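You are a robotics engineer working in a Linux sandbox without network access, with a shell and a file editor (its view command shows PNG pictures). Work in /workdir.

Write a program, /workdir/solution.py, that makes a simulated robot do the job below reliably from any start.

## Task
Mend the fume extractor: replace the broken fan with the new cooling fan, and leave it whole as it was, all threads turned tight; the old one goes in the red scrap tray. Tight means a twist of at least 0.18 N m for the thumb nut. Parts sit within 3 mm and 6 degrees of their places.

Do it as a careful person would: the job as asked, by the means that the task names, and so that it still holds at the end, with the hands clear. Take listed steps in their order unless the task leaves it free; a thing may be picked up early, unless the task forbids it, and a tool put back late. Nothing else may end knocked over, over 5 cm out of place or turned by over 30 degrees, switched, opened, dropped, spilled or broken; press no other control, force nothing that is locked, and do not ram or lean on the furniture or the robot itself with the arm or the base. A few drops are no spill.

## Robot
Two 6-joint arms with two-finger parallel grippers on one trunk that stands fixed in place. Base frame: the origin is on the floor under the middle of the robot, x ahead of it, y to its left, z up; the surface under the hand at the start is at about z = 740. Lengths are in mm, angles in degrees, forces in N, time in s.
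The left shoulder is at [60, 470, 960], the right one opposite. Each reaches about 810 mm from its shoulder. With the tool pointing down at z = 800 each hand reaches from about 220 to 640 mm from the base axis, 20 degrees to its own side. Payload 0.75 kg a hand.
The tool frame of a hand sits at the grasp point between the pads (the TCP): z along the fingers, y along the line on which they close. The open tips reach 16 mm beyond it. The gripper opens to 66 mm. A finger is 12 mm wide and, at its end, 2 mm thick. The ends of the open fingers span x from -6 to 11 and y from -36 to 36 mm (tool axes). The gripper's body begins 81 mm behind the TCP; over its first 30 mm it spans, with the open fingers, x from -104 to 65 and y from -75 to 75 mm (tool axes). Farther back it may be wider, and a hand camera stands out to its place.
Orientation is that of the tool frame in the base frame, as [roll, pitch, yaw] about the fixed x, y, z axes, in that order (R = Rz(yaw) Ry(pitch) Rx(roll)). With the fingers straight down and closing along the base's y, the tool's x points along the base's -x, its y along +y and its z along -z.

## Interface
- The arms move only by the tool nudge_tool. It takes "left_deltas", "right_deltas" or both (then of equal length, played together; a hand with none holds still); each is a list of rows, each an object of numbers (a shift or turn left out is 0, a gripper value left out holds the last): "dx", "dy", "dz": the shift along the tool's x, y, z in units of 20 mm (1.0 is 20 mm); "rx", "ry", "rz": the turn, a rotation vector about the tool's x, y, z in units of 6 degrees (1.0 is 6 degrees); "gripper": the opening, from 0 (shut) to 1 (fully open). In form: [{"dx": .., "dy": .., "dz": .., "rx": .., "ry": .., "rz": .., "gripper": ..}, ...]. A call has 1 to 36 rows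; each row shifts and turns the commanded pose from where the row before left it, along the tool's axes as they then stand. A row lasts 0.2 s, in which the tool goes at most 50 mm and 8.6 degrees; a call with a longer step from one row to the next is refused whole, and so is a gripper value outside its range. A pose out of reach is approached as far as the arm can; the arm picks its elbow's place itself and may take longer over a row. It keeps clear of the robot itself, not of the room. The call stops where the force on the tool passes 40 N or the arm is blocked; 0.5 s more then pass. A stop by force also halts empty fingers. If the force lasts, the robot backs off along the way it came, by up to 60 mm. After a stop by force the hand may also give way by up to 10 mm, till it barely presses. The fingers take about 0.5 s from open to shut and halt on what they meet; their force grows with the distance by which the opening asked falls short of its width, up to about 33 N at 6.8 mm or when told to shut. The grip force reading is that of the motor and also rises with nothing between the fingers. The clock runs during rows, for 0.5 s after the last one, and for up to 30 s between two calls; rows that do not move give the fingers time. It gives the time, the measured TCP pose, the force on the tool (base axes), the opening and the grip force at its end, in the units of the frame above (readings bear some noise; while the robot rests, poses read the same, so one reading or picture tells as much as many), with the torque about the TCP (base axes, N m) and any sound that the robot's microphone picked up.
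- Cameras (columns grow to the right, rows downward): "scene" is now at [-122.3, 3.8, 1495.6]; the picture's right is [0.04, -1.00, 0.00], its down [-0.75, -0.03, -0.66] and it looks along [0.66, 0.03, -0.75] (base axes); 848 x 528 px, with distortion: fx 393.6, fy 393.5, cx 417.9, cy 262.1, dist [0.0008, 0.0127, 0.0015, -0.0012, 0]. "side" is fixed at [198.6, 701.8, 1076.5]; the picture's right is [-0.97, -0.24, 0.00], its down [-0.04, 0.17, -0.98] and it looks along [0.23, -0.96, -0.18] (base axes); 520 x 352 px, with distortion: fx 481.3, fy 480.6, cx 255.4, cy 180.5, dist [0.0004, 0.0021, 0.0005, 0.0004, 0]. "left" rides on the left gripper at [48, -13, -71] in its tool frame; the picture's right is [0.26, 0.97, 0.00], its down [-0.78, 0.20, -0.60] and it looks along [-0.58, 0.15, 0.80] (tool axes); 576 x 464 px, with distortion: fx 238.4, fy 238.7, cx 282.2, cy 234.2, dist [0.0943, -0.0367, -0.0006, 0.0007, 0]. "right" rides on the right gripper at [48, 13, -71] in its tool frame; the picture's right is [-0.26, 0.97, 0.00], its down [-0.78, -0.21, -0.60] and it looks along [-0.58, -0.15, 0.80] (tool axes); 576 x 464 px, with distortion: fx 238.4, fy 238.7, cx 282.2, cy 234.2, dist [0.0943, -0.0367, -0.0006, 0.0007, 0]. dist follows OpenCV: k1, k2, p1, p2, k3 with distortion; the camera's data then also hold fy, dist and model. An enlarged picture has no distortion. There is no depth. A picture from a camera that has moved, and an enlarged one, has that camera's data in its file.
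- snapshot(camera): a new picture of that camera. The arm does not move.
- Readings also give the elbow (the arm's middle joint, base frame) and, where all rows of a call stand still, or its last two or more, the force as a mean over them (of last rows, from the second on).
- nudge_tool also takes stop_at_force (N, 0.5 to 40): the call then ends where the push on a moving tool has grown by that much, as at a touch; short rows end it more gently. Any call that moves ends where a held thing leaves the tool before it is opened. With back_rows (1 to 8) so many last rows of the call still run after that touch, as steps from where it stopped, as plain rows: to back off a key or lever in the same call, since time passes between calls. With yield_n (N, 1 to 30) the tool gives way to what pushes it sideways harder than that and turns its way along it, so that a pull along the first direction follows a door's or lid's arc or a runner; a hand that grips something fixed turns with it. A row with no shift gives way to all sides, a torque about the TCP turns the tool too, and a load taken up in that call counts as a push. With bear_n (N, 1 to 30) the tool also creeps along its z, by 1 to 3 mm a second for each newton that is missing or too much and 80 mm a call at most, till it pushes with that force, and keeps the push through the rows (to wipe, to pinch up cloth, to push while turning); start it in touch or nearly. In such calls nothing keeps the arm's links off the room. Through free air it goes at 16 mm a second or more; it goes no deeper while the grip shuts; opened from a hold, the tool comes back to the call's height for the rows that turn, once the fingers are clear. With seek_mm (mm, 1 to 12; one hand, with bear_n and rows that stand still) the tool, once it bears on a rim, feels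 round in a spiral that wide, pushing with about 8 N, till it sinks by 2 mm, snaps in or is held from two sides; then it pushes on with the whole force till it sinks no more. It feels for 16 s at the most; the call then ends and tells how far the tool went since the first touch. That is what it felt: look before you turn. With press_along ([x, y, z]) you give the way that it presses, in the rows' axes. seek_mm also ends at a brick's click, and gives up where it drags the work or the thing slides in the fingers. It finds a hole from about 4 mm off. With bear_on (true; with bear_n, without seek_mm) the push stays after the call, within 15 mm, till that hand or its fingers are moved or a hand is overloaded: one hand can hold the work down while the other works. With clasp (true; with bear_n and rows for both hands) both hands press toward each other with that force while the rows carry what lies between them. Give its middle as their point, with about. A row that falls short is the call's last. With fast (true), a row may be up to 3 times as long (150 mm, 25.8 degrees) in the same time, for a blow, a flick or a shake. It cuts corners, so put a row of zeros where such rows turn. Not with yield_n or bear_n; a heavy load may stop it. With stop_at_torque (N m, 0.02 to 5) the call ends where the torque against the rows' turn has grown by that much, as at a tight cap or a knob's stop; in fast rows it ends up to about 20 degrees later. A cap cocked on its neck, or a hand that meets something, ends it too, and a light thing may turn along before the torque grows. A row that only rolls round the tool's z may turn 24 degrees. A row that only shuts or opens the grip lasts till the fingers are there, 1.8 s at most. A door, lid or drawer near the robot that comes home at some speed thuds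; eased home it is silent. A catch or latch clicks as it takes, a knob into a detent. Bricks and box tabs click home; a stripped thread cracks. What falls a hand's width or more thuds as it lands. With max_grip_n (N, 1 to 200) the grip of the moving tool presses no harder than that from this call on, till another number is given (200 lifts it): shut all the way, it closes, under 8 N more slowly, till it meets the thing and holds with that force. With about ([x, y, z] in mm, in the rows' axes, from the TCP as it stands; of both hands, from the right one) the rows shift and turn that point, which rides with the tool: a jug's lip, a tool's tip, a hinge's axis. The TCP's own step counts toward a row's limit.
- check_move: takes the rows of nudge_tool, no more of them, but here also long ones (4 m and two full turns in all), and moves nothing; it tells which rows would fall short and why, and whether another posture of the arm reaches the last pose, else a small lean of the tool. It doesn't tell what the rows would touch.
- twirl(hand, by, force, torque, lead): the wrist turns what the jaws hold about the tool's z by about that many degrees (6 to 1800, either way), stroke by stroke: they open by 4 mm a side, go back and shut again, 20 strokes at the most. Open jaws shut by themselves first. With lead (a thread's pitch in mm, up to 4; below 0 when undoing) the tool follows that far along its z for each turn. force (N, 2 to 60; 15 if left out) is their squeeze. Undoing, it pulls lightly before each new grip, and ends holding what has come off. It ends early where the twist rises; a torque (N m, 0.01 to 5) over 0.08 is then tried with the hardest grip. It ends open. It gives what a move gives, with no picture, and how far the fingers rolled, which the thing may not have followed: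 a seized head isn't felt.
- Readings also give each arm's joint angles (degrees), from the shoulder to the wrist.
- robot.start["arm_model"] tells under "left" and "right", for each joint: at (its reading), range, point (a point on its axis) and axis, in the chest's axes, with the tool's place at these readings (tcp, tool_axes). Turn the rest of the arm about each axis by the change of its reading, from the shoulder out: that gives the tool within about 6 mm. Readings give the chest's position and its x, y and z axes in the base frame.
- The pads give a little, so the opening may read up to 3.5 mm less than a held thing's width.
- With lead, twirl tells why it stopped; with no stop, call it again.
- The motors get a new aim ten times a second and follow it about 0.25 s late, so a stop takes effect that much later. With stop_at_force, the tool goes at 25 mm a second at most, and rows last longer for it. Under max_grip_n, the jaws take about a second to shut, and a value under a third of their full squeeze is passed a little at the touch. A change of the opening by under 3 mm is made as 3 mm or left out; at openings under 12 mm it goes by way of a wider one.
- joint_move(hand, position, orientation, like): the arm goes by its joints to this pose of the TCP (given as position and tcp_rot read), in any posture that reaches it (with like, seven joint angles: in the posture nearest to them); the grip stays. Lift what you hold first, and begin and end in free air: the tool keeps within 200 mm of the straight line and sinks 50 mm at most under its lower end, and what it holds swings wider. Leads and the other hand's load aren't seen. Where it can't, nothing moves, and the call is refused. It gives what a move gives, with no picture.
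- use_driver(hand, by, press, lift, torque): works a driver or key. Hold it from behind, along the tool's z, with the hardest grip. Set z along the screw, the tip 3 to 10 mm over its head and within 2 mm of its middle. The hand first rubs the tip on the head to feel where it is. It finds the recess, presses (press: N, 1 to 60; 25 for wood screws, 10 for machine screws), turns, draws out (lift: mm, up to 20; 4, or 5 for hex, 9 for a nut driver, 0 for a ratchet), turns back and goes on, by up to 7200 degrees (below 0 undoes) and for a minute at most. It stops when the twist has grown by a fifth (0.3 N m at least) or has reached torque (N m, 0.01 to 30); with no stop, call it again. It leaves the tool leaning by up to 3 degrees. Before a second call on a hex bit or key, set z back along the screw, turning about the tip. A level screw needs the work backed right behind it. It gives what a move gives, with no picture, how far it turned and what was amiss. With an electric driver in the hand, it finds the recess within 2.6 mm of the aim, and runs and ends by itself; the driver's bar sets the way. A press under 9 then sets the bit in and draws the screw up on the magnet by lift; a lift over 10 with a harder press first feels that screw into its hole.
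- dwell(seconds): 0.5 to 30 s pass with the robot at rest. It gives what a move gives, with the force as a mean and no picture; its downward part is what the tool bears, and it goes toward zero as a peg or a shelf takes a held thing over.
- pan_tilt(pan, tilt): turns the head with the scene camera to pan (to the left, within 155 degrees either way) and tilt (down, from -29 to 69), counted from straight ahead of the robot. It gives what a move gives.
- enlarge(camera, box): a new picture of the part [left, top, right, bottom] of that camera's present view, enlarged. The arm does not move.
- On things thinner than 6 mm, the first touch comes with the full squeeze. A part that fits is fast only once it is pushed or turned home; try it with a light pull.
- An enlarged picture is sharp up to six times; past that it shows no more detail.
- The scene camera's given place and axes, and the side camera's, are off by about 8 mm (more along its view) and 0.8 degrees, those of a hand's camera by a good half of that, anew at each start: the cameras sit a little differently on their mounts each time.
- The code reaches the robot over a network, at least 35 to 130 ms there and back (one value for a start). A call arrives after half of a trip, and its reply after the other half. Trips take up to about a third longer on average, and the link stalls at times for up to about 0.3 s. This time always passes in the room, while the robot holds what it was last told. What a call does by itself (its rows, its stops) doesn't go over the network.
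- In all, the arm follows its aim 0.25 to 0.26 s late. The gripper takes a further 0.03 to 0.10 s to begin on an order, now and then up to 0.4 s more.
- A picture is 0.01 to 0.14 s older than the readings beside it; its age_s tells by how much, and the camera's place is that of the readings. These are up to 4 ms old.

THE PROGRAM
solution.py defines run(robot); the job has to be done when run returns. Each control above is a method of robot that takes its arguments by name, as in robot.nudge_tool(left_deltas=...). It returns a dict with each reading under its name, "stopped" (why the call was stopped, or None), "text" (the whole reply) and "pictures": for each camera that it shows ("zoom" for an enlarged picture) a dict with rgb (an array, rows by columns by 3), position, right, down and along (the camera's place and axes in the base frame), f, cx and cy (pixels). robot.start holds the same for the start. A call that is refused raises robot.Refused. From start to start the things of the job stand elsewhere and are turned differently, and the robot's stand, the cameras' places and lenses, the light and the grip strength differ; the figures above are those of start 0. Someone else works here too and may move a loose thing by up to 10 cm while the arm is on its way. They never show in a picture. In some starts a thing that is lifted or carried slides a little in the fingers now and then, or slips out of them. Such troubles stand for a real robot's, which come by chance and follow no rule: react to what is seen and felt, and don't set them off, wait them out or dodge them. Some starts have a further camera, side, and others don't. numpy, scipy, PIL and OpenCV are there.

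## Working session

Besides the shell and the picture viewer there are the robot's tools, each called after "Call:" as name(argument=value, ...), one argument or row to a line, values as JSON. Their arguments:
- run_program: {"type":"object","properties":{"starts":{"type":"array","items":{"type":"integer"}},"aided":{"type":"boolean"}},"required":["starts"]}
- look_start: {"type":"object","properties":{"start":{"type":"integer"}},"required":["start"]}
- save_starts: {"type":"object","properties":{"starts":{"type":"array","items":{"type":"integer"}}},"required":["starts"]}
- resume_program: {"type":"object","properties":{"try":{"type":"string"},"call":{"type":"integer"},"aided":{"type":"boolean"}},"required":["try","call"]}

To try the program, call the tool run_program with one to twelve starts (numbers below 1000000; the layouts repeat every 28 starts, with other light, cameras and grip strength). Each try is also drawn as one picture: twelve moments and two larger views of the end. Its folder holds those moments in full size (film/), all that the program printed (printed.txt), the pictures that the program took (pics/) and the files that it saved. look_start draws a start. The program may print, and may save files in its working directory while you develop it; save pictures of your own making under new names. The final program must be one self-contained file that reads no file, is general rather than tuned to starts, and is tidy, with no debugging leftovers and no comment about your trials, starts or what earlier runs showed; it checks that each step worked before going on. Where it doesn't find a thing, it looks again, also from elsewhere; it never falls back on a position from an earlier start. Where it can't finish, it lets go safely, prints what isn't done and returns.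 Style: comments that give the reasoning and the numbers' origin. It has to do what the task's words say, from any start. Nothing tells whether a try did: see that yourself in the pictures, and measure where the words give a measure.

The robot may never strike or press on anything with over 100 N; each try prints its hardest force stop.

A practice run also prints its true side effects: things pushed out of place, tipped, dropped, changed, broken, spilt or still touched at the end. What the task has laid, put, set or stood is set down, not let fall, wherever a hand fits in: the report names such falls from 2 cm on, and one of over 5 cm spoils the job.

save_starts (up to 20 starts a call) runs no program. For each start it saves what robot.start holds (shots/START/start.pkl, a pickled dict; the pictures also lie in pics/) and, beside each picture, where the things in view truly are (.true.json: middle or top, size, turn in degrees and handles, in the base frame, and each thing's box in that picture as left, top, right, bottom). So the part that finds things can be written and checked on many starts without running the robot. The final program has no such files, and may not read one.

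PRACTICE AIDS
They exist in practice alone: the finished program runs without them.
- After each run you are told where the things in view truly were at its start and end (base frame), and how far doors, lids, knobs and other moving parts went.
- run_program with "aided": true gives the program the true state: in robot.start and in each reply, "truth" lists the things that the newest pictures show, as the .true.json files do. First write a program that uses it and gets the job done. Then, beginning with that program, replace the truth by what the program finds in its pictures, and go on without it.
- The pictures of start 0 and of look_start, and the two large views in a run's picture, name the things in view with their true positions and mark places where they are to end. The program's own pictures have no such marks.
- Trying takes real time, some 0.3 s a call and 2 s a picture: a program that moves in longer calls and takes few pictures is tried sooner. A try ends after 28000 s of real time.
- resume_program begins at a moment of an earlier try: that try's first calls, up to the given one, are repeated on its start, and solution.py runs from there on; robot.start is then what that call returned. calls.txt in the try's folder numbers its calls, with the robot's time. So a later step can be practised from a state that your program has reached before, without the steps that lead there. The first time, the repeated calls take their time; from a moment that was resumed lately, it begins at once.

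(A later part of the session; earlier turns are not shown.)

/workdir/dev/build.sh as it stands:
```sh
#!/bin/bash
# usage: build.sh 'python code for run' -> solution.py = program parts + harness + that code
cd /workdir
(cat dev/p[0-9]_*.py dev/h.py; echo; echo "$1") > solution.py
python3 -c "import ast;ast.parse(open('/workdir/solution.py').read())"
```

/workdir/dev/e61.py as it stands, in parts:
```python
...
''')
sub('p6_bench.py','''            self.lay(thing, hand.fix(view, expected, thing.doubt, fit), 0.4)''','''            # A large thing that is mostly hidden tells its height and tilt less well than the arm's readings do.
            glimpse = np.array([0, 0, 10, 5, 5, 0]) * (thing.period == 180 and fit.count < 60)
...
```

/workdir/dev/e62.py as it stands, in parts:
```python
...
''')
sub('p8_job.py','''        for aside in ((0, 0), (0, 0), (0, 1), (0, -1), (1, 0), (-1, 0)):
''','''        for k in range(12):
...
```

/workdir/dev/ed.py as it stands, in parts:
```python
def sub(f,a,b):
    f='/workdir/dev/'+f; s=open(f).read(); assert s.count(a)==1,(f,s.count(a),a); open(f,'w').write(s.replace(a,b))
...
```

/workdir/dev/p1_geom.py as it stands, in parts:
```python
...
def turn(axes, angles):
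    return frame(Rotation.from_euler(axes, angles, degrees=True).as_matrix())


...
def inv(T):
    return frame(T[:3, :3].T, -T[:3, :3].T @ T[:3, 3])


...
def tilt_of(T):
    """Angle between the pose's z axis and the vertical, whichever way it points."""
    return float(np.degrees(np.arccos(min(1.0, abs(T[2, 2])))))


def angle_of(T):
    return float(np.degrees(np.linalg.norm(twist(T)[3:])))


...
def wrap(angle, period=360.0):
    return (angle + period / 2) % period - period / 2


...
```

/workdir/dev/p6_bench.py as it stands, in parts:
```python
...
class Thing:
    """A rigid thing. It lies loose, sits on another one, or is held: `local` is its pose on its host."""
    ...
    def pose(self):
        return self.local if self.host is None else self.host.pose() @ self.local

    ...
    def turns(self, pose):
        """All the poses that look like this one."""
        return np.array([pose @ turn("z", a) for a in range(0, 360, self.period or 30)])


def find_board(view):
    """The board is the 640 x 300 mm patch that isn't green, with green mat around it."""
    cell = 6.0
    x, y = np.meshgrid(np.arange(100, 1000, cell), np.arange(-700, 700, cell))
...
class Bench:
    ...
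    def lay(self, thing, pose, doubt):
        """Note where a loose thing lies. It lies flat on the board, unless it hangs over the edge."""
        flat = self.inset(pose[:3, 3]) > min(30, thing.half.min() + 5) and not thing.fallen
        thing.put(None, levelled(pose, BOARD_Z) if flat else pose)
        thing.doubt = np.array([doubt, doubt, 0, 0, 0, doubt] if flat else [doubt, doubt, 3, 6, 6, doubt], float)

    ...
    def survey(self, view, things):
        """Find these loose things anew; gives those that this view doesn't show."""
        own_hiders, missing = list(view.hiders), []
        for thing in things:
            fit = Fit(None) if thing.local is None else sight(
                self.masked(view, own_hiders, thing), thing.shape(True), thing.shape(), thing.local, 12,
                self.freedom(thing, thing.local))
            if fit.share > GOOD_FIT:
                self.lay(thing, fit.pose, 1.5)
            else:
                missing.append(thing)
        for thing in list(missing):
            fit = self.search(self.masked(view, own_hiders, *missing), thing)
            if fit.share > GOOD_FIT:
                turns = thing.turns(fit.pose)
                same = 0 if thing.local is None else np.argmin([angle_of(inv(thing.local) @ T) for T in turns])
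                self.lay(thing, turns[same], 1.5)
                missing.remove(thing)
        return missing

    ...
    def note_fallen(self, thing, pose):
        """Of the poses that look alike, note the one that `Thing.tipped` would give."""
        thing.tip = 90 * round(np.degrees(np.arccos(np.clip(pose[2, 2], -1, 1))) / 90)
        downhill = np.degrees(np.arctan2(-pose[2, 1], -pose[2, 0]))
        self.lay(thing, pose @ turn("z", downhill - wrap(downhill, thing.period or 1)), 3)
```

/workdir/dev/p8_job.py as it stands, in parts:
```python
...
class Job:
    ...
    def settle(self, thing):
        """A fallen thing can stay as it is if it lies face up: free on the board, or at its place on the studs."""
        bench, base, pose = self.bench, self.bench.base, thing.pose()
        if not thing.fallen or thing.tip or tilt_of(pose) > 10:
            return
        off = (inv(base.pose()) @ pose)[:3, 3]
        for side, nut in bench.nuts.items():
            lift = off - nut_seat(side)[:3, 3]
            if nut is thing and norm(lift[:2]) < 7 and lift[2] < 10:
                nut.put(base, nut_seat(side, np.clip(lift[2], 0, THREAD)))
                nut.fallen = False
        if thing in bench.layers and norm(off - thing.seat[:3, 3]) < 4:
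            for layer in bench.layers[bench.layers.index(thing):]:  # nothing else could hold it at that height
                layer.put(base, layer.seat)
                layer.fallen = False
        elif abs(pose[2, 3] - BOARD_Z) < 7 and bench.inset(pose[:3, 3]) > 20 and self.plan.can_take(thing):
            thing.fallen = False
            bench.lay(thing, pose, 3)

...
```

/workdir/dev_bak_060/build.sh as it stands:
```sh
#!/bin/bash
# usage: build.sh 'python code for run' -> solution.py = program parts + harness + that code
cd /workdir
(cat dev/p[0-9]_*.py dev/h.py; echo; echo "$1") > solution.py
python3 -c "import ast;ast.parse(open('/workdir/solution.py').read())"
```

```bash
cd /workdir/dev; cat ed.py; cat > e64.py <<'EOF'
from ed import *
sub('p8_job.py','''        if not thing.fallen or thing.tip or tilt_of(pose) > 10:
            return
''','''        if not thing.fallen or thing.tip or tilt_of(pose) > (10 if thing.period else 24):  # a nut's outline says little of its tilt
            return
''')
sub('p6_bench.py','''        return np.array([pose @ turn("z", a) for a in range(0, 360, self.period or 30)])
''','''        return np.array([pose @ turn("z", a) for a in range(0, 360, self.period or 30)])

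    def least_turned(self, pose):
        """Of those, the one nearest to the way it lay before."""
        return pose if self.local is None else min(self.turns(pose), key=lambda other: angle_of(inv(self.local) @ other))
''')
sub('p6_bench.py','''                turns = thing.turns(fit.pose)
                same = 0 if thing.local is None else np.argmin([angle_of(inv(thing.local) @ T) for T in turns])
                self.lay(thing, turns[same], 1.5)
''','''                self.lay(thing, thing.least_turned(fit.pose), 1.5)
''')
sub('p6_bench.py','''        """Of the poses that look alike, note the one that `Thing.tipped` would give."""
        thing.tip = 90 * round(np.degrees(np.arccos(np.clip(pose[2, 2], -1, 1))) / 90)
        downhill = np.degrees(np.arctan2(-pose[2, 1], -pose[2, 0]))
        self.lay(thing, pose @ turn("z", downhill - wrap(downhill, thing.period or 1)), 3)
''','''        """For a thing on its side, note of the poses that look alike the one that `Thing.tipped` would give."""
        thing.tip = 90 * round(np.degrees(np.arccos(np.clip(pose[2, 2], -1, 1))) / 90)
        downhill = np.degrees(np.arctan2(-pose[2, 1], -pose[2, 0]))
        on_side = pose @ turn("z", downhill - wrap(downhill, thing.period or 1))
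        self.lay(thing, on_side if thing.tip == 90 else thing.least_turned(pose), 3)
''')
EOF
python3 e64.py; cat p1_geom.py; cat p5_hand.py
```

```text
def sub(f,a,b):
    f='/workdir/dev/'+f; s=open(f).read(); assert s.count(a)==1,(f,s.count(a),a); open(f,'w').write(s.replace(a,b))
def cut(f,a,b,new):
    f='/workdir/dev/'+f; s=open(f).read(); i=s.index(a); j=s.index(b,i) if b else len(s); open(f,'w').write(s[:i]+new+s[j:])
import contextlib
import itertools

import cv2
import numpy as np
from scipy.spatial import ConvexHull
from scipy.spatial.transform import Rotation

# ----------------------------------------------------------------------------------------------
# Frames. A pose is a 4 x 4 matrix; lengths are in mm, angles in degrees unless a name says "rad".
# ----------------------------------------------------------------------------------------------


def frame(rot=None, pos=(0, 0, 0)):
    T = np.eye(4)
    if rot is not None:
        T[:3, :3] = rot
    T[:3, 3] = pos
    return T


def shift(x=0.0, y=0.0, z=0.0):
    return frame(pos=(x, y, z))


def turn(axes, angles):
    return frame(Rotation.from_euler(axes, angles, degrees=True).as_matrix())


def upright(pos, yaw):
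    return shift(*pos) @ turn("z", yaw)


def inv(T):
    return frame(T[:3, :3].T, -T[:3, :3].T @ T[:3, 3])


def apply(T, points):
    return np.asarray(points, float) @ T[:3, :3].T + T[:3, 3]


def levelled(T, z):
    return upright((T[0, 3], T[1, 3], z), yaw_of(T))


def between(A, B, share):
    return frame((A @ untwist(share * twist(inv(A) @ B)))[:3, :3], A[:3, 3] + share * (B[:3, 3] - A[:3, 3]))


def twist(T):
    """A small pose as six numbers: its shift, then its rotation vector in radians."""
    return np.r_[T[:3, 3], Rotation.from_matrix(T[:3, :3]).as_rotvec()]


def untwist(v):
    return frame(Rotation.from_rotvec(v[3:]).as_matrix(), v[:3])


def yaw_of(T):
    return float(np.degrees(np.arctan2(T[1, 0], T[0, 0])))


def tilt_of(T):
    """Angle between the pose's z axis and the vertical, whichever way it points."""
    return float(np.degrees(np.arccos(min(1.0, abs(T[2, 2])))))


def angle_of(T):
    return float(np.degrees(np.linalg.norm(twist(T)[3:])))


def near(A, B, distance, angle):
    return norm(A[:3, 3] - B[:3, 3]) < distance and angle_of(inv(A) @ B) < angle


def wrap(angle, period=360.0):
    return (angle + period / 2) % period - period / 2


def norm(v):
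    return float(np.linalg.norm(v))


def unit(v):
    v = np.asarray(v, float)
    return v / np.maximum(np.linalg.norm(v, axis=-1, keepdims=True), 1e-9)


# ----------------------------------------------------------------------------------------------
# One arm: where it truly is, and how it gets somewhere
# ----------------------------------------------------------------------------------------------

DOWN = turn("y", 180)  # the tool pointing down, its camera on the -x side
ROW_KEYS = ("dx", "dy", "dz", "rx", "ry", "rz")
ARM, WRIST = 605.0, 199.7  # from the shoulder to the wrist when stretched, and from there to the TCP
# Degrees by which each joint stays behind its command, measured by moving to and fro at 500 mm
# of reach: SAG whichever way it moved, DRAG in the way it moved.
SAG = np.array([0.0, -1.25, -0.37, 0.0, 0.0, 0.0])
DRAG = np.array([0.11, 0.93, 0.48, 0.17, 0.24, 0.12])
STIFFNESS = np.array([200.0, 200.0, 200.0, 40.0, 40.0, 10.0])  # N m per radian


class Trouble(Exception):
    """A step did not go as planned."""


class Link:
    """The robot with its latest readings."""

    def __init__(self, robot):
        self.robot, self.state = robot, robot.start

    def call(self, name, **arguments):
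        try:
            reply = getattr(self.robot, name)(**arguments)
        except self.robot.Refused as refusal:
            raise Trouble(f"{name} was refused: {refusal}") from None
        if "left_position" in reply:
            self.state = reply
        return reply

    def picture(self, camera, box=None):
        if box is None:
            return View(self.call("snapshot", camera=camera)["pictures"][camera])
        return View(self.call("enlarge", camera=camera, box=[int(round(b)) for b in box])["pictures"]["zoom"])


class Hand:
    def __init__(self, link, name):
        self.link, self.name, self.side = link, name, 1 if name == "left" else -1
        start = link.state
        chest = frame(np.array(start["chest axes"], float).T, start["chest position"])
        self.chain = Chain(start["arm_model"][name], chest)
        self.aim = self.chain.home.copy()  # the commanded pose, as joint angles
        self.mount = shift(48, -13 * self.side, -71) @ turn("xyz", [-36.64, 0, 90 - 14.84 * self.side])
        # The true pose is that of the readings with six joint offsets (radians) and a shift (mm).
        self.error = np.zeros(9)
        self.doubt = np.diag(np.r_[np.radians([0.6, 0.6, 0.8, 2, 2, 3]), 15, 15, 6] ** 2)
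        self.fixed_at = self.angles()
        self.sag, self.drag = np.zeros(6), np.ones(6)  # how this arm differs from SAG and DRAG
        self.heading = np.zeros(6)  # which way each joint is being pulled
        self.camera = View(start["pictures"][name])

    def read(self, what):
        return self.link.state[f"{self.name}_{what}"]

    def angles(self):
        return np.array(self.read("joint angles"), float)[self.chain.used]

    def fine_angles(self):
        """The joint angles that go with the pose reading, which is the finer one in position."""
        q = self.chain.solve(self.reading(), self.angles())
        return self.angles() if q is None else q

    def gap(self):
        return float(self.read("finger_gap"))

    def reading(self):
        return shift(*self.read("position")) @ turn("xyz", self.read("tcp_rot"))

    def pose_at(self, q):
        """Where the tool truly is at these joint readings."""
        return shift(*self.error[6:]) @ self.chain.pose(q + np.degrees(self.error[:6]))

    def angles_at(self, goal, q):
        """The joint readings near q at which it is truly at the goal, or None."""
        offsets = np.degrees(self.error[:6])
        q = self.chain.solve(shift(*-self.error[6:]) @ goal, q + offsets)
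        return None if q is None else q - offsets

    def pose(self):
        """Where the tool truly is now."""
        q = self.angles()
        return self.pose_at(q) @ inv(self.chain.pose(q)) @ self.reading()

    def wrist(self, goals):
        """The way from the shoulder to the wrist, for one pose of the tool or many."""
        return goals[..., :3, 3] - WRIST * goals[..., :3, 2] - self.error[6:] - self.chain.points[1]

    def bearing(self, goals):
        wrist = self.wrist(goals)
        return np.degrees(np.arctan2(wrist[..., 1], wrist[..., 0]))

    def posture(self, goals):
        """About how far the wrist is bent down and its last joint is turned from the middle.

        Upper arm and forearm are nearly of one length, which tells the forearm's way."""
        wrist = self.wrist(goals)
        across, stretch = unit(np.cross(UP, wrist)), np.minimum(np.linalg.norm(wrist, axis=-1, keepdims=True) / ARM, 1)
        forearm = stretch * unit(wrist) + np.sqrt(1 - stretch ** 2) * np.cross(across, unit(wrist))
        hinge = np.cross(forearm, goals[..., :3, 2])
        bend = np.arctan2(np.sum(hinge * across, -1), np.sum(forearm * goals[..., :3, 2], -1))
        roll = np.arctan2(-np.sum(hinge * goals[..., :3, 0], -1), np.sum(hinge * goals[..., :3, 1], -1))
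        return np.degrees(bend), np.degrees(roll)

    def slack(self, goals):
        """By how many mm the wrist stays within the stretched arm's length."""
        return ARM - np.linalg.norm(self.wrist(goals), axis=-1)

    def drawn_in(self, goal, slack):
        """The goal, moved level toward the shoulder as far as it takes to have that slack."""
        wrist = self.wrist(goal)
        beyond = norm(wrist[:2]) - np.sqrt((ARM - slack) ** 2 - wrist[2] ** 2)
        return shift(*-max(beyond, 0) * unit(wrist[:2])) @ goal

    def solve(self, goal):
        """The joint readings for a goal, with the elbow up and the wrist bent down."""
        guess = [-self.side * self.bearing(goal), 15, 75, 0, 90, np.clip(self.side * self.posture(goal)[1], -170, 170)]
        q = self.angles_at(goal, np.array(guess)) if self.slack(goal) > 3 else None
        if q is None or np.any((q < self.chain.range[:, 0] + 1) | (q > self.chain.range[:, 1] - 1)):
            raise Trouble(f"the {self.name} hand can't reach {np.round(goal[:3, 3])}")
        return q

    def rows(self, start, end):
        """The rows from one command to the next, each with the command that it ends at."""
        rolls = np.allclose(start[:5], end[:5], atol=1e-9)
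        most = 23.5 if rolls else 8.0  # a row may turn by 8.6 degrees, or roll by 24, and go 50 mm
        for count in itertools.count(max(1, int(np.ceil(np.abs(end - start).max() / most)))):
            aims = np.linspace(start, end, count + 1)
            poses = [self.chain.pose(q) for q in aims]
            steps = np.array([twist(inv(before) @ after) for before, after in zip(poses, poses[1:])])
            steps[:, 3:] = np.degrees(steps[:, 3:])
            if all(norm(step[:3]) < 45 and norm(step[3:]) < most + 0.1 for step in steps):
                rows = [dict(zip(ROW_KEYS, (step / [20, 20, 20, 6, 6, 6]).tolist())) for step in steps]
                return [({"rz": row["rz"]} if rolls else row, aim) for row, aim in zip(rows, aims[1:])]

    def play(self, path, opening=None, **options):
        """Command joint angles one after the other; a lone number in the path is a gap for the fingers.

        opening: a gap that they take on the way. Tells whether an asked-for stop on torque came."""
        plan, aim, self.heading = [], self.aim, np.zeros(6)
        for end in path:
            plan += [({"gripper": min(end / 66, 1.0)}, aim)] if np.isscalar(end) else self.rows(aim, end)
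            aim = plan[-1][1]
        if opening is not None:
            plan[0][0]["gripper"] = opening / 66
        for first in range(0, len(plan), 36):
            rows, aims = zip(*plan[first:first + 36])
            stopped = self.link.call("nudge_tool", **{f"{self.name}_deltas": list(rows)}, **options)["stopped"]
            self.aim = aims[-1]
            if stopped:
                self.rebase()
                if "torque" in stopped and "stop_at_torque" in options:
                    return True
                raise Trouble(f"the {self.name} hand was stopped: {stopped}")
        return False

    def line(self, start, end, step, level):
        """Joint angles along a straight line, in steps that fit a row.

        A leaning tool that turns round by its last joint would tip its load. With `level` the lean
        turns round with it, and the arm draws in where that takes more reach."""
        A, B = self.pose_at(start), self.pose_at(end)
        poses = [self.pose_at(q) for q in np.linspace(start, end, 5)]
        turned = sum(angle_of(inv(a) @ b) for a, b in zip(poses, poses[1:]))
        count = max(1, int(np.ceil(max(norm(B[:3, 3] - A[:3, 3]) / step, turned / 7.0))))
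        path = []
        for share in np.arange(1, count + 1) / count:
            q, mean = start + share * (end - start), A + share * (B - A)
            goal = frame(self.pose_at(q)[:3, :3], mean[:3, 3])
            if level:
                up = goal[:3, :3] @ unit(mean[2, :3])
                goal[:3, :3] = Rotation.from_rotvec(unit(np.cross(up, UP)) * np.arccos(min(up[2], 1))).as_matrix() @ goal[:3, :3]
                goal = self.drawn_in(goal, min(self.slack(A), self.slack(B), 20))
            straight = self.angles_at(goal, q)
            path.append(q if straight is None else straight)
        return path

    def friction(self, q):
        """A joint comes to rest short of its command: by a sag, plus a drag in the way it moved."""
        _, points, _ = self.chain.joints(q)
        load = norm((points[4] - points[1])[:2]) / 500  # the shoulder's grows with the arm's lever
        return SAG * [1, load, 1, 1, 1, 1] + self.sag, DRAG * [1, load, 1, 1, 1, 1] * self.drag

    def rest(self):
        """The command that holds the arm where it is, with no joint pulling."""
        q = self.fine_angles()
        return q + self.friction(q)[0]

    def pushing(self, q, force):
        """What to add to the command so that the tool pushes with this force (N, base axes)."""
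        T, points, axes = self.chain.joints(q)
        return np.degrees(np.cross(axes, T[:3, 3] - points) @ force / 1000 / STIFFNESS)

    def rebase(self):
        """Rows only add to the last command, so set that to a known pose."""
        self.aim = self.rest()
        pose = self.chain.pose(self.aim)
        self.link.call("joint_move", hand=self.name, position=pose[:3, 3].tolist(),
                       orientation=Rotation.from_matrix(pose[:3, :3]).as_euler("xyz", degrees=True).tolist(),
                       like=[float(a) for a in self.read("joint angles")])

    def move(self, *goals, opening=None, step=30.0, force=None, level=False):
        """Go along straight lines, each joint commanded ahead by what its friction holds back.

        force: what the tool is to push with. Without one it touches nothing, so a miss tells of friction."""
        path, aims = [self.fine_angles()], []
        for goal in goals:
            first = len(path) - 1
            path += self.line(path[-1], self.solve(goal), step, level)
            for k in range(first + 1, len(path)):
                sag, drag = self.friction(path[k])
                heading = np.clip((path[k] - path[max(first, k - 8)]) / 0.08, -1, 1)
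                aims.append(path[k] + sag + heading * drag + (0 if force is None else self.pushing(path[k], force)))
        self.play(aims + aims[-1:], opening)
        self.heading = np.trunc(heading)
        if force is None:
            short = np.clip(path[-1] - self.fine_angles(), -DRAG, DRAG)
            self.sag += 0.2 * short
            self.drag = np.clip(self.drag + 0.1 * heading * short / DRAG, 0.5, 1.6)

    def miss(self, goal):
        return self.pose()[:3, 3] - goal[:3, 3]

    def creep(self, change):
        """Turn the joints by small angles. One that goes on as before keeps its lag, so friction doesn't matter."""
        q, way = self.fine_angles(), np.sign(change) * (np.abs(change) > 0.02)
        sag, drag = self.friction(q)
        heading = np.where(way == 0, self.heading, way)
        self.play([np.where(way == 0, self.aim, np.where(way == self.heading, self.aim, q + sag + 0.7 * way * drag) + change)] * 2)
        self.heading = heading

    def trim(self, pose, goal, sink=0.0):
        """Bring a pose that rides with the tool to the goal, sideways and in yaw, and `sink` mm down.

        The wrist does the former, since its short lever gives the finest steps, and the shoulder the latter."""
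        _, points, axes = self.chain.joints(self.fine_angles())
        slopes = np.vstack([np.radians(np.cross(axes, pose[:3, 3] - self.error[6:] - points)).T, axes[:, 2]])
        change = np.array([0, -sink / slopes[2, 1], 0, 0, 0, 0])
        miss = np.r_[pose[:3, 3] - goal[:3, 3], np.degrees(twist(pose @ inv(goal))[5])] + slopes @ change
        change[3:] = np.linalg.solve(slopes[[0, 1, 3], 3:], -miss[[0, 1, 3]])
        self.creep(change)

    def place(self, goal, step=8.0, within=0.8, height=1.5, tries=4):
        """Move, and correct till the tool is so near sideways and in height; after so many tries, only a gross miss."""
        for tried in range(tries + 3):
            miss, lax = self.miss(goal), 1 if tried < tries else 2.5
            if max(abs(miss[2]) / height, norm(miss[:2]) / 2.5, angle_of(inv(goal) @ self.pose()) / 2) > lax:
                self.move(goal, step=step)
            elif norm(miss[:2]) > within and tried < tries:
                self.trim(self.pose(), goal)

    def seek(self):
        """Press the load straight down and feel round in a small spiral till it sinks."""
        self.link.call("nudge_tool", **{f"{self.name}_deltas": [{"dz": 0.0}] * 4}, bear_n=6, seek_mm=3,
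                       press_along=(-self.reading()[2, :3]).tolist())
        self.rebase()

    def rolled(self, aim, angle):
        """The command that rolls the tool about its z; a positive angle tightens a thread."""
        return aim - [0, 0, 0, 0, 0, self.side * angle]

    def view(self, box=None):
        view = self.link.picture(self.name, box)
        view.pose = self.pose() @ self.mount
        view.hiders = [(make_jaws(self.gap()), inv(self.mount))]
        return view

    def close_view(self, points):
        """An enlarged picture that holds these points."""
        self.camera.pose = self.pose() @ self.mount
        return self.view(self.camera.box(points, 14))

    def find_fingers(self, least):
        """Learn how the camera sits on its mount from where it sees the open fingers, if that share of their edges fits."""
        view, fingers = self.view([150, 110, 430, 300]), make_fingers(self.gap())
        view.pose, view.hiders = self.mount, []
        fits = [fit_shape(view, fingers, slide_shape(view, fingers, shift(z=depth), 13)[0], [5, 5, 5, 0.4, 0.4, 0.4],
                          (4, 3, 2, 1, 0.6, 0.5), np.eye(4)) for depth in range(-15, 16, 3)]
        fit = max(fits, key=lambda fit: fit.share)
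        if fit.share < least:
            raise Trouble(f"the {self.name} hand's camera does not show its fingers well")
        self.mount = inv(fit.pose) @ self.mount

    def fix(self, view, expected, doubt, fit):
        """A thing was expected here, within `doubt` (three mm, three degrees), and seen at fit.pose.

        Shares the difference between the arm's error and the thing (a Kalman step); gives its new pose."""
        q = self.angles()
        moved = min(1.0, 0.15 + np.abs(q - self.fixed_at).max() / 25)
        # The joints' play and sag change with the posture; the wrist's play is about 1.3 degrees.
        self.doubt += np.diag(np.r_[np.radians([0.25, 0.25, 0.3, 0.7, 0.7, 0.5]), 1, 1, 1] ** 2) * moved ** 2
        _, points, axes = self.chain.joints(q + np.degrees(self.error[:6]))
        back = expected[:3, :3].T
        slopes = np.zeros((6, 9))
        slopes[:3, :6] = back @ np.cross(axes, expected[:3, 3] - self.error[6:] - points).T
        slopes[3:, :6] = back @ axes.T
        slopes[:3, 6:] = back
        loose = np.diag(np.r_[doubt[:3], np.radians(doubt[3:])] ** 2)
        weight = fit.information @ np.linalg.inv(np.eye(6) + loose @ fit.information)
        self.doubt = np.linalg.inv(np.linalg.inv(self.doubt) + slopes.T @ weight @ slopes)
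        seen, before, step = inv(view.pose) @ fit.pose, self.error.copy(), np.zeros(9)
        for _ in range(4):
            miss = twist(inv(expected) @ self.pose() @ self.mount @ seen) - slopes @ step
            step = -self.doubt @ slopes.T @ weight @ miss
            self.error = before + step
        self.fixed_at, view.pose = q, self.pose() @ self.mount
        return expected @ untwist(loose @ weight @ twist(inv(expected) @ view.pose @ seen))
```

```bash
cd /workdir/dev; cat > e65.py <<'EOF'
from ed import *
sub('p6_bench.py','''        on_side = pose @ turn("z", downhill - wrap(downhill, thing.period or 1))
        self.lay(thing, on_side if thing.tip == 90 else thing.least_turned(pose), 3)
''','''        pose = pose @ turn("z", downhill - wrap(downhill, thing.period or 1))
        self.lay(thing, pose if thing.tip == 90 else thing.least_turned(pose), 3)
''')
EOF
python3 e65.py; ./build.sh 'def run(robot): run_steps(robot)'; cat p2_vision.py
```

```text
# ----------------------------------------------------------------------------------------------
# Pictures and the fitting of shapes to their edges
# ----------------------------------------------------------------------------------------------

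# Each edge of a shape says how its inner side differs from its outer one, as weights on the
# logarithms of red, green and blue. Such differences don't depend on brightness or colour cast.
DARK = (-1 / 3, -1 / 3, -1 / 3)
LIGHT = (1 / 3, 1 / 3, 1 / 3)
DULL = (0.0, 0.0, -1.0)  # black against grey as well as against blue
BLUE = (-1.0, 0.0, 1.0)
WARM = (1.0, 0.0, -1.0)
YELLOW = (0.4, 0.6, -1.0)
RED = (1.0, -1.0, 0.0)
UP = np.array([0.0, 0.0, 1.0])


class View:
    """One picture with its lens and the best guess of its camera's pose."""

    def __init__(self, picture):
        self.rgb = np.asarray(picture["rgb"])
        self.f = np.array([picture["f"], picture.get("fy", picture["f"])], float)
        self.c = np.array([picture["cx"], picture["cy"]], float)
        self.dist = np.array(picture["dist"] if picture.get("dist") is not None else [0] * 5, float)
        axes = np.stack([picture["right"], picture["down"], picture["along"]], 1)
        self.pose = frame(Rotation.from_matrix(axes).as_matrix(), picture["position"])
        self.smooth = cv2.GaussianBlur(self.rgb.astype(np.float32), (0, 0), 0.8)
        self.size = np.array(self.rgb.shape[1::-1], float)
        self.hiders = []  # (shape, pose in the camera's frame) of what may stand in the way

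    def lens(self, points):
        """Pixels of points that are given in the camera's frame."""
        z = np.maximum(points[..., 2], 1.0)
        x, y = np.clip(points[..., 0] / z, -2, 2), np.clip(points[..., 1] / z, -2, 2)
        k1, k2, p1, p2, k3 = self.dist
        r2 = np.minimum(x * x + y * y, 2.6)  # the polynomial folds back outside the picture
        s = 1 + r2 * (k1 + r2 * (k2 + r2 * k3))
        u = x * s + 2 * p1 * x * y + p2 * (r2 + 2 * x * x)
        v = y * s + p1 * (r2 + 2 * y * y) + 2 * p2 * x * y
        return np.stack([u, v], -1) * self.f + self.c

    def project(self, points):
        return self.lens(apply(inv(self.pose), points))

    def box(self, points, margin):
        pixels = self.project(np.reshape(points, (-1, 3)))
        return np.r_[np.maximum(pixels.min(0) - margin, 0), np.minimum(pixels.max(0) + margin, self.size)]

    def rays(self, pixels):
        """Directions in the camera's frame."""
        K = np.array([[self.f[0], 0, self.c[0]], [0, self.f[1], self.c[1]], [0, 0, 1]])
        xy = cv2.undistortPoints(np.asarray(pixels, float).reshape(-1, 1, 2), K, self.dist)[:, 0]
        return np.c_[xy, np.ones(len(xy))]

    def on_level(self, pixels, z):
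        rays = self.rays(pixels) @ self.pose[:3, :3].T
        return self.pose[:3, 3] + rays * ((z - self.pose[2, 3]) / np.minimum(rays[:, 2], -1e-3))[:, None]

    def inside(self, pixels, margin=0.0):
        return np.all((pixels >= margin) & (pixels <= self.size - 1 - margin), axis=-1)

    def hidden(self, points):
        """Which of these points (in the camera's frame) lie behind something that is known."""
        hidden = np.zeros(len(points), bool)
        for other, place in self.hiders:
            hidden |= other.hides(inv(place)[:3, 3], apply(inv(place), points), 0.0)
        return hidden

    def shows(self, points):
        points = apply(inv(self.pose), points)
        return (points[:, 2] > 15) & self.inside(self.lens(points), 1) & ~self.hidden(points)

    def tones(self, points):
        """Logarithms of red, green and blue where these points lie; 12 keeps the grain in black down."""
        return np.log(self.colours(self.project(points)) + 12)

    def colours(self, pixels):
        pixels = np.asarray(pixels, np.float32)
        grid = pixels.reshape(-1, pixels.shape[-2], 2)
        out = cv2.remap(self.smooth, grid, None, cv2.INTER_LINEAR, borderMode=cv2.BORDER_REPLICATE)
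        return out.reshape(pixels.shape[:-1] + (3,))


def outline(half_x, half_y, radius, step, centre=(0, 0)):
    """Points and outward normals round a rectangle with rounded corners (or round a circle)."""
    points, normals = [], []
    for k, (sx, sy) in enumerate(((1, 1), (-1, 1), (-1, -1), (1, -1))):
        corner = np.array([sx * (half_x - radius), sy * (half_y - radius)])
        count = max(2, int(round(radius * np.pi / 2 / step)))
        for a in (k + (np.arange(count) + 0.5) / count) * np.pi / 2:
            normals.append([np.cos(a), np.sin(a)])
            points.append(corner + radius * np.array(normals[-1]))
        side = np.array([np.cos((k + 1) * np.pi / 2), np.sin((k + 1) * np.pi / 2)])
        length = 2 * ((half_y if k % 2 else half_x) - radius)
        count = int(round(length / step))
        for s in (np.arange(count) + 0.5) / max(count, 1) * length:
            normals.append(side)
            points.append(corner + radius * side + s * np.array([-side[1], side[0]]))
    return np.array(points) + centre, np.array(normals)


def along_line(start, end, step):
    count = max(1, int(round(norm(np.subtract(end, start)) / step)))
    return np.add(start, np.outer((np.arange(count) + 0.5) / count, np.subtract(end, start)))


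class Shape:
    """The edges by which a thing is known in a picture, and the convex blocks that it fills."""

    def __init__(self):
        # A row: point, direction, a step to the inner side, the normal of the face on that side,
        # the contrast, and how many mm the true edge may lie off the drawn one.
        self.edges = np.zeros((0, 16))
        # The same for round bars, with their radius as a 17th number: their two side lines
        # depend on where they are seen from.
        self.rods = np.zeros((0, 17))
        self.blocks = []  # each a set of planes: outward normal and distance
        self.tops = np.zeros((0, 3))  # points on its upper faces, which a hand must keep clear of

    def add(self, points, along, inward, face, contrast, slack):
        columns = [np.broadcast_to(c, (len(points), 3)) for c in (points, along, inward, face, contrast)]
        self.edges = np.vstack([self.edges, np.hstack(columns + [np.full((len(points), 1), slack)])])

    def ring(self, half_x, half_y, radius, z, contrast, side="top", centre=(0, 0), step=4.0, slack=0.1):
        """A level outline. Its inner side is the flat "top", or the wall "above" or "below" it.

        Only where they stand against the background, a top's outline is a "rim" and a wall's lower end a "foot".
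        A "lip" is a rim that juts out, and so counts from straight above too."""
        xy, out = outline(half_x, half_y, radius, step, centre)
        out = np.c_[out, np.zeros(len(out))]
        inward, face = {"top": (-out, UP), "rim": (-out, -out), "above": (UP, out), "below": (-UP, out),
                        "foot": (UP, UP + 0.17 * out), "lip": (-out, 0.25 * UP - out)}[side]
        self.add(np.c_[xy, np.full(len(xy), z)], np.cross(UP, out), inward, face, contrast, slack)

    def circle(self, radius, z, contrast, side="top", centre=(0, 0), step=3.0, slack=0.1):
        self.ring(radius, radius, radius, z, contrast, side, centre, step, slack)

    def line(self, start, end, inward, face, contrast, step=3.0, slack=0.1):
        self.add(along_line(start, end, step), unit(np.subtract(end, start)), unit(inward), unit(face), contrast, slack)

    def rod(self, start, end, radius, contrast, step=3.0, slack=0.1):
        points = along_line(start, end, step)
        rest = np.r_[unit(np.subtract(end, start)), np.zeros(6), contrast, slack, radius]
        self.rods = np.vstack([self.rods, np.c_[points, np.tile(rest, (len(points), 1))]])

    def block(self, half_x, half_y, radius, z0, z1, centre=(0, 0)):
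        a = np.arange(16) * np.pi / 8
        out = np.c_[np.cos(a), np.sin(a)]
        reach = np.abs(out) @ [half_x - radius, half_y - radius] + radius + out @ np.array(centre, float)
        self.blocks.append(np.vstack([np.c_[out, np.zeros(16), reach], [0, 0, 1, z1], [0, 0, -1, -z0]]))
        for inset in np.arange(0, min(half_x, half_y), 14.0):
            xy = outline(half_x - inset, half_y - inset, max(radius - inset, 0), 12.0, centre)[0]
            self.tops = np.vstack([self.tops, np.c_[xy, np.full(len(xy), z1)]])

    def hull(self, points):
        self.blocks.append(np.unique(ConvexHull(points).equations.round(6), axis=0) * [1, 1, 1, -1])

    def grown(self, by):
        """Its blocks alone, larger by so many mm all round."""
        shape = Shape()
        shape.blocks = [planes + [0, 0, 0, by] for planes in self.blocks]
        return shape

    def clearance(self, poses, points):
        """For each of its poses, about how far its blocks stay from the points."""
        if len(points) == 0:
            return np.full(len(poses), np.inf)
        local = (points - poses[:, None, :3, 3]) @ poses[:, :3, :3]
        return np.min([(local @ planes[:, :3].T - planes[:, 3]).max(2).min(1) for planes in self.blocks], 0)

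    def joined(self, other, pose=np.eye(4)):
        """This shape with another one that stands at `pose` in it."""
        both, edges, rods = Shape(), other.edges.copy(), other.rods.copy()
        for rows in (edges, rods):
            rows[:, :12] = (rows[:, :12].reshape(-1, 3) @ pose[:3, :3].T).reshape(-1, 12)
            rows[:, :3] += pose[:3, 3]
        both.edges, both.rods = np.vstack([self.edges, edges]), np.vstack([self.rods, rods])
        both.blocks = self.blocks + [(planes * [1, 1, 1, -1]) @ inv(pose) * [1, 1, 1, -1] for planes in other.blocks]
        both.tops = np.vstack([self.tops, apply(pose, other.tops)])
        return both

    def edges_from(self, eye):
        rows = [self.edges]
        to_eye, along, radius = eye - self.rods[:, :3], self.rods[:, 3:6], self.rods[:, 16:]
        across = to_eye - along * np.sum(to_eye * along, 1, keepdims=True)
        near = np.minimum(radius / np.maximum(np.linalg.norm(across, axis=1, keepdims=True), 1e-6), 0.9)
        for sign in (-1, 1):
            out = near * unit(across) + sign * np.sqrt(1 - near ** 2) * np.cross(along, unit(across))
            rows.append(np.c_[self.rods[:, :3] + radius * out, along, -out, unit(across), self.rods[:, 12:16]])
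        rows = np.vstack(rows)
        # a face that is seen at under 7 degrees is too narrow to give a clean edge
        return rows[np.sum(unit(eye - rows[:, :3]) * rows[:, 9:12], 1) > 0.12]

    def hides(self, eye, points, grown):
        """Which points can't be seen from the eye, with the blocks grown by so many mm."""
        hidden = np.zeros(len(points), bool)
        for planes in self.blocks:
            room = planes[:, 3] + grown - points @ planes[:, :3].T
            rate = (eye - points) @ planes[:, :3].T
            t = room / np.where(np.abs(rate) < 1e-9, 1e-9, rate)
            enter = np.max(np.where(rate < -1e-9, t, 0), 1)
            leave = np.min(np.where(rate < -1e-9, 1, t), 1)
            hidden |= enter < np.minimum(leave, 1)
        return hidden


def visible_edges(view, shape, seen, margin=3.0):
    """The shape's edges that the view shows when the shape stands at `seen` in the camera's frame.

    Gives their points in the camera's frame, their pixels, their normals in the picture (pointing
    to the inner side), contrasts and slacks."""
    eye = inv(seen)[:3, 3]
    rows = shape.edges_from(eye)
    rows = rows[~shape.hides(eye, rows[:, :3], -0.35)]
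    points = apply(seen, rows[:, :3])
    pixels = view.lens(points)
    keep = (points[:, 2] > 15) & view.inside(pixels, margin) & ~view.hidden(points)
    rows, points, pixels = rows[keep], points[keep], pixels[keep]
    along = unit(view.lens(points + 0.1 * rows[:, 3:6] @ seen[:3, :3].T) - pixels)
    inward = view.lens(points + 0.1 * rows[:, 6:9] @ seen[:3, :3].T) - pixels
    normals = np.c_[-along[:, 1], along[:, 0]]
    normals *= np.where(np.sum(normals * inward, 1) < 0, -1, 1)[:, None]
    return points, pixels, normals, rows[:, 12:15], rows[:, 15]


def edge_candidates(view, pixels, normals, contrasts, reach):
    """Up to three edges of the right kind within `reach` pixels along each normal.

    Gives their offsets in pixels and their strengths (0 where there is none)."""
    span = int(np.ceil(reach)) + 4
    steps = np.arange(-span, span + 1.0)
    along = np.c_[-normals[:, 1], normals[:, 0]]
    line = pixels[:, None] + steps[:, None] * normals[:, None]
    colour = sum(view.colours(line + k * along[:, None]) for k in (-1.2, 0, 1.2)) / 3
    tone = np.einsum("nsc,nc->ns", np.log(colour + 12), contrasts)
    rise = np.zeros_like(tone)
    rise[:, 2:-2] = tone[:, 4:] - tone[:, :-4]
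    # The place comes from the plain colour gradient, since the logarithm would pull it to the dark side.
    slope = np.zeros_like(tone)
    slope[:, 1:-1] = np.linalg.norm(colour[:, 2:] - colour[:, :-2], axis=2)
    peak = np.zeros(tone.shape, bool)
    peak[:, 1:-1] = (slope[:, 1:-1] >= slope[:, :-2]) & (slope[:, 1:-1] > slope[:, 2:])
    strength = np.where(peak & (rise > 0.09) & (np.abs(steps) <= span - 4) & view.inside(line, 1), rise, 0)
    best = np.clip(np.argsort(-strength, 1)[:, :3], 1, 2 * span - 1)
    before, at, after = (np.take_along_axis(slope, best + k, 1) for k in (-1, 0, 1))
    fraction = np.clip(0.5 * (before - after) / np.minimum(before - 2 * at + after, -1e-6), -0.5, 0.5)
    strength = np.take_along_axis(strength, best, 1)
    return steps[best] + fraction, np.where(strength > 0.3 * strength[:, :1], strength, 0)


class Fit:
    """What a fit found: the pose, the share of visible edges that matched, and its firmness."""

    def __init__(self, pose, share=0.0, count=0, information=np.zeros((6, 6))):
        self.pose, self.share, self.count, self.information = pose, share, count, information


def fit_shape(view, shape, guess, spread, reaches, prior=None):
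    """Move the shape from `guess` (base frame) till its edges lie on those in the view.

    spread: how far (three mm, three degrees, in the shape's axes) the pose may lie from `prior`.
    reaches: how many mm around each edge is searched, round by round."""
    pose, prior = guess, guess if prior is None else prior
    stiffness = np.diag(1 / np.maximum(np.r_[spread[:3], np.radians(spread[3:])], 1e-4) ** 2)
    for reach in reaches:
        seen = inv(view.pose) @ pose
        points, pixels, normals, contrasts, slack = visible_edges(view, shape, seen)
        if len(points) < 12:
            return Fit(pose)
        scale = view.f[0] / np.median(points[:, 2])
        window, noise = max(reach * scale, 2.5), np.hypot(0.35, slack * scale)
        offsets, strengths = edge_candidates(view, pixels, normals, contrasts, window)
        local = apply(inv(seen), points)
        moves = [np.broadcast_to(e, local.shape) for e in np.eye(3)] + [np.cross(e, local) / 50 for e in np.eye(3)]
        slopes = [np.sum((view.lens(points + 0.05 * m @ seen[:3, :3].T) - pixels) * normals, 1) / 0.05 for m in moves]
        slopes = np.stack(slopes, 1) * [1, 1, 1, 50, 50, 50]
        step, away = np.zeros(6), twist(inv(prior) @ pose)
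        for width in (1.0, 0.7, 0.5, 0.35, 0.25):
            # Each sample pulls toward its nearest candidate, the less the farther off that is.
            limit = np.maximum(window * width * 1.3, 3.5 * noise)
            misses = np.where(strengths > 0, offsets - (slopes @ step)[:, None], 1e6)
            miss = np.take_along_axis(misses, np.argmin(np.abs(misses), 1)[:, None], 1)[:, 0]
            weights = np.maximum(1 - (miss / limit) ** 2, 0) ** 2 / np.maximum(noise, limit / 5) ** 2
            weights *= 0.25  # neighbouring samples share their errors
            information = slopes.T @ (weights[:, None] * slopes)
            step += np.linalg.solve(information + stiffness, slopes.T @ (weights * miss) - stiffness @ (away + step))
        pose = pose @ untwist(step)
    matched = np.abs(miss) < 3 * noise
    return Fit(pose, float(matched.mean()), int(matched.sum()), information)


def slide_shape(view, shape, guess, reach):
    """Slide the shape's picture by up to `reach` mm to where most edges fit; gives pose and score."""
    seen = inv(view.pose) @ guess
    points, pixels, normals, contrasts, _ = visible_edges(view, shape, seen)
    if len(points) < 8:
        return guess, 0.0
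    pick = np.linspace(0, len(points) - 1, min(len(points), 160)).astype(int)
    pixels, normals, contrasts = pixels[pick], normals[pick], contrasts[pick]
    middle = points.mean(0)
    scale = view.f[0] / middle[2]
    gap = max(2.0, reach * scale / 14)
    steps = np.arange(-14, 15) * min(gap, reach * scale / 14)
    slides = np.stack(np.meshgrid(steps, steps), -1).reshape(-1, 2)
    at = pixels[:, None] + slides
    rise = np.log((view.colours(at + gap * normals[:, None]) + 12) / (view.colours(at - gap * normals[:, None]) + 12))
    scores = np.clip(np.einsum("nsc,nc->ns", rise, contrasts), -0.3, 0.5).mean(0) / 0.5
    best = np.argmax(scores)
    before, after = unit(view.rays(view.lens(middle) + np.array([[0, 0], slides[best]])))
    return view.pose @ untwist(np.r_[0, 0, 0, np.cross(before, after)]) @ seen, float(scores[best])


def sight(view, plain, full, guess, reach, spread, tries=12):
    """Fit a shape that may be up to `reach` mm from the guess: right there, else roughly first.

    Parallel edges can trap a fit: one slot out and tilted by 5 degrees, the grille still matches with 0.93 of its
    edges. So one that is poor or far from the guess is tried again from starts scattered within the spread."""
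    def score(fit):
        return fit.share - 0.004 * norm(fit.pose[:3, 3] - guess[:3, 3]) - 0.008 * angle_of(inv(guess) @ fit.pose)
    fine, scatter = (3, 2, 1.5, 0.8, 0.6), np.random.default_rng(0)
    fits = [fit_shape(view, full, guess, spread, fine)]
    for k in range(tries):
        if max(map(score, fits)) < (0.9 if k < 6 else 0.75):
            start = guess @ untwist((k > 1) * scatter.normal(0, 0.6, 6) * np.r_[spread[:3], np.radians(spread[3:])])
            start = slide_shape(view, plain, start, reach)[0] if k else start
            rough = fit_shape(view, plain, start, spread, (6, 4, 3, 2) if reach > 6 else (3, 2))
            fits.append(fit_shape(view, full, rough.pose, spread, fine, start if k < 2 else rough.pose))
    return max(fits, key=score)
```

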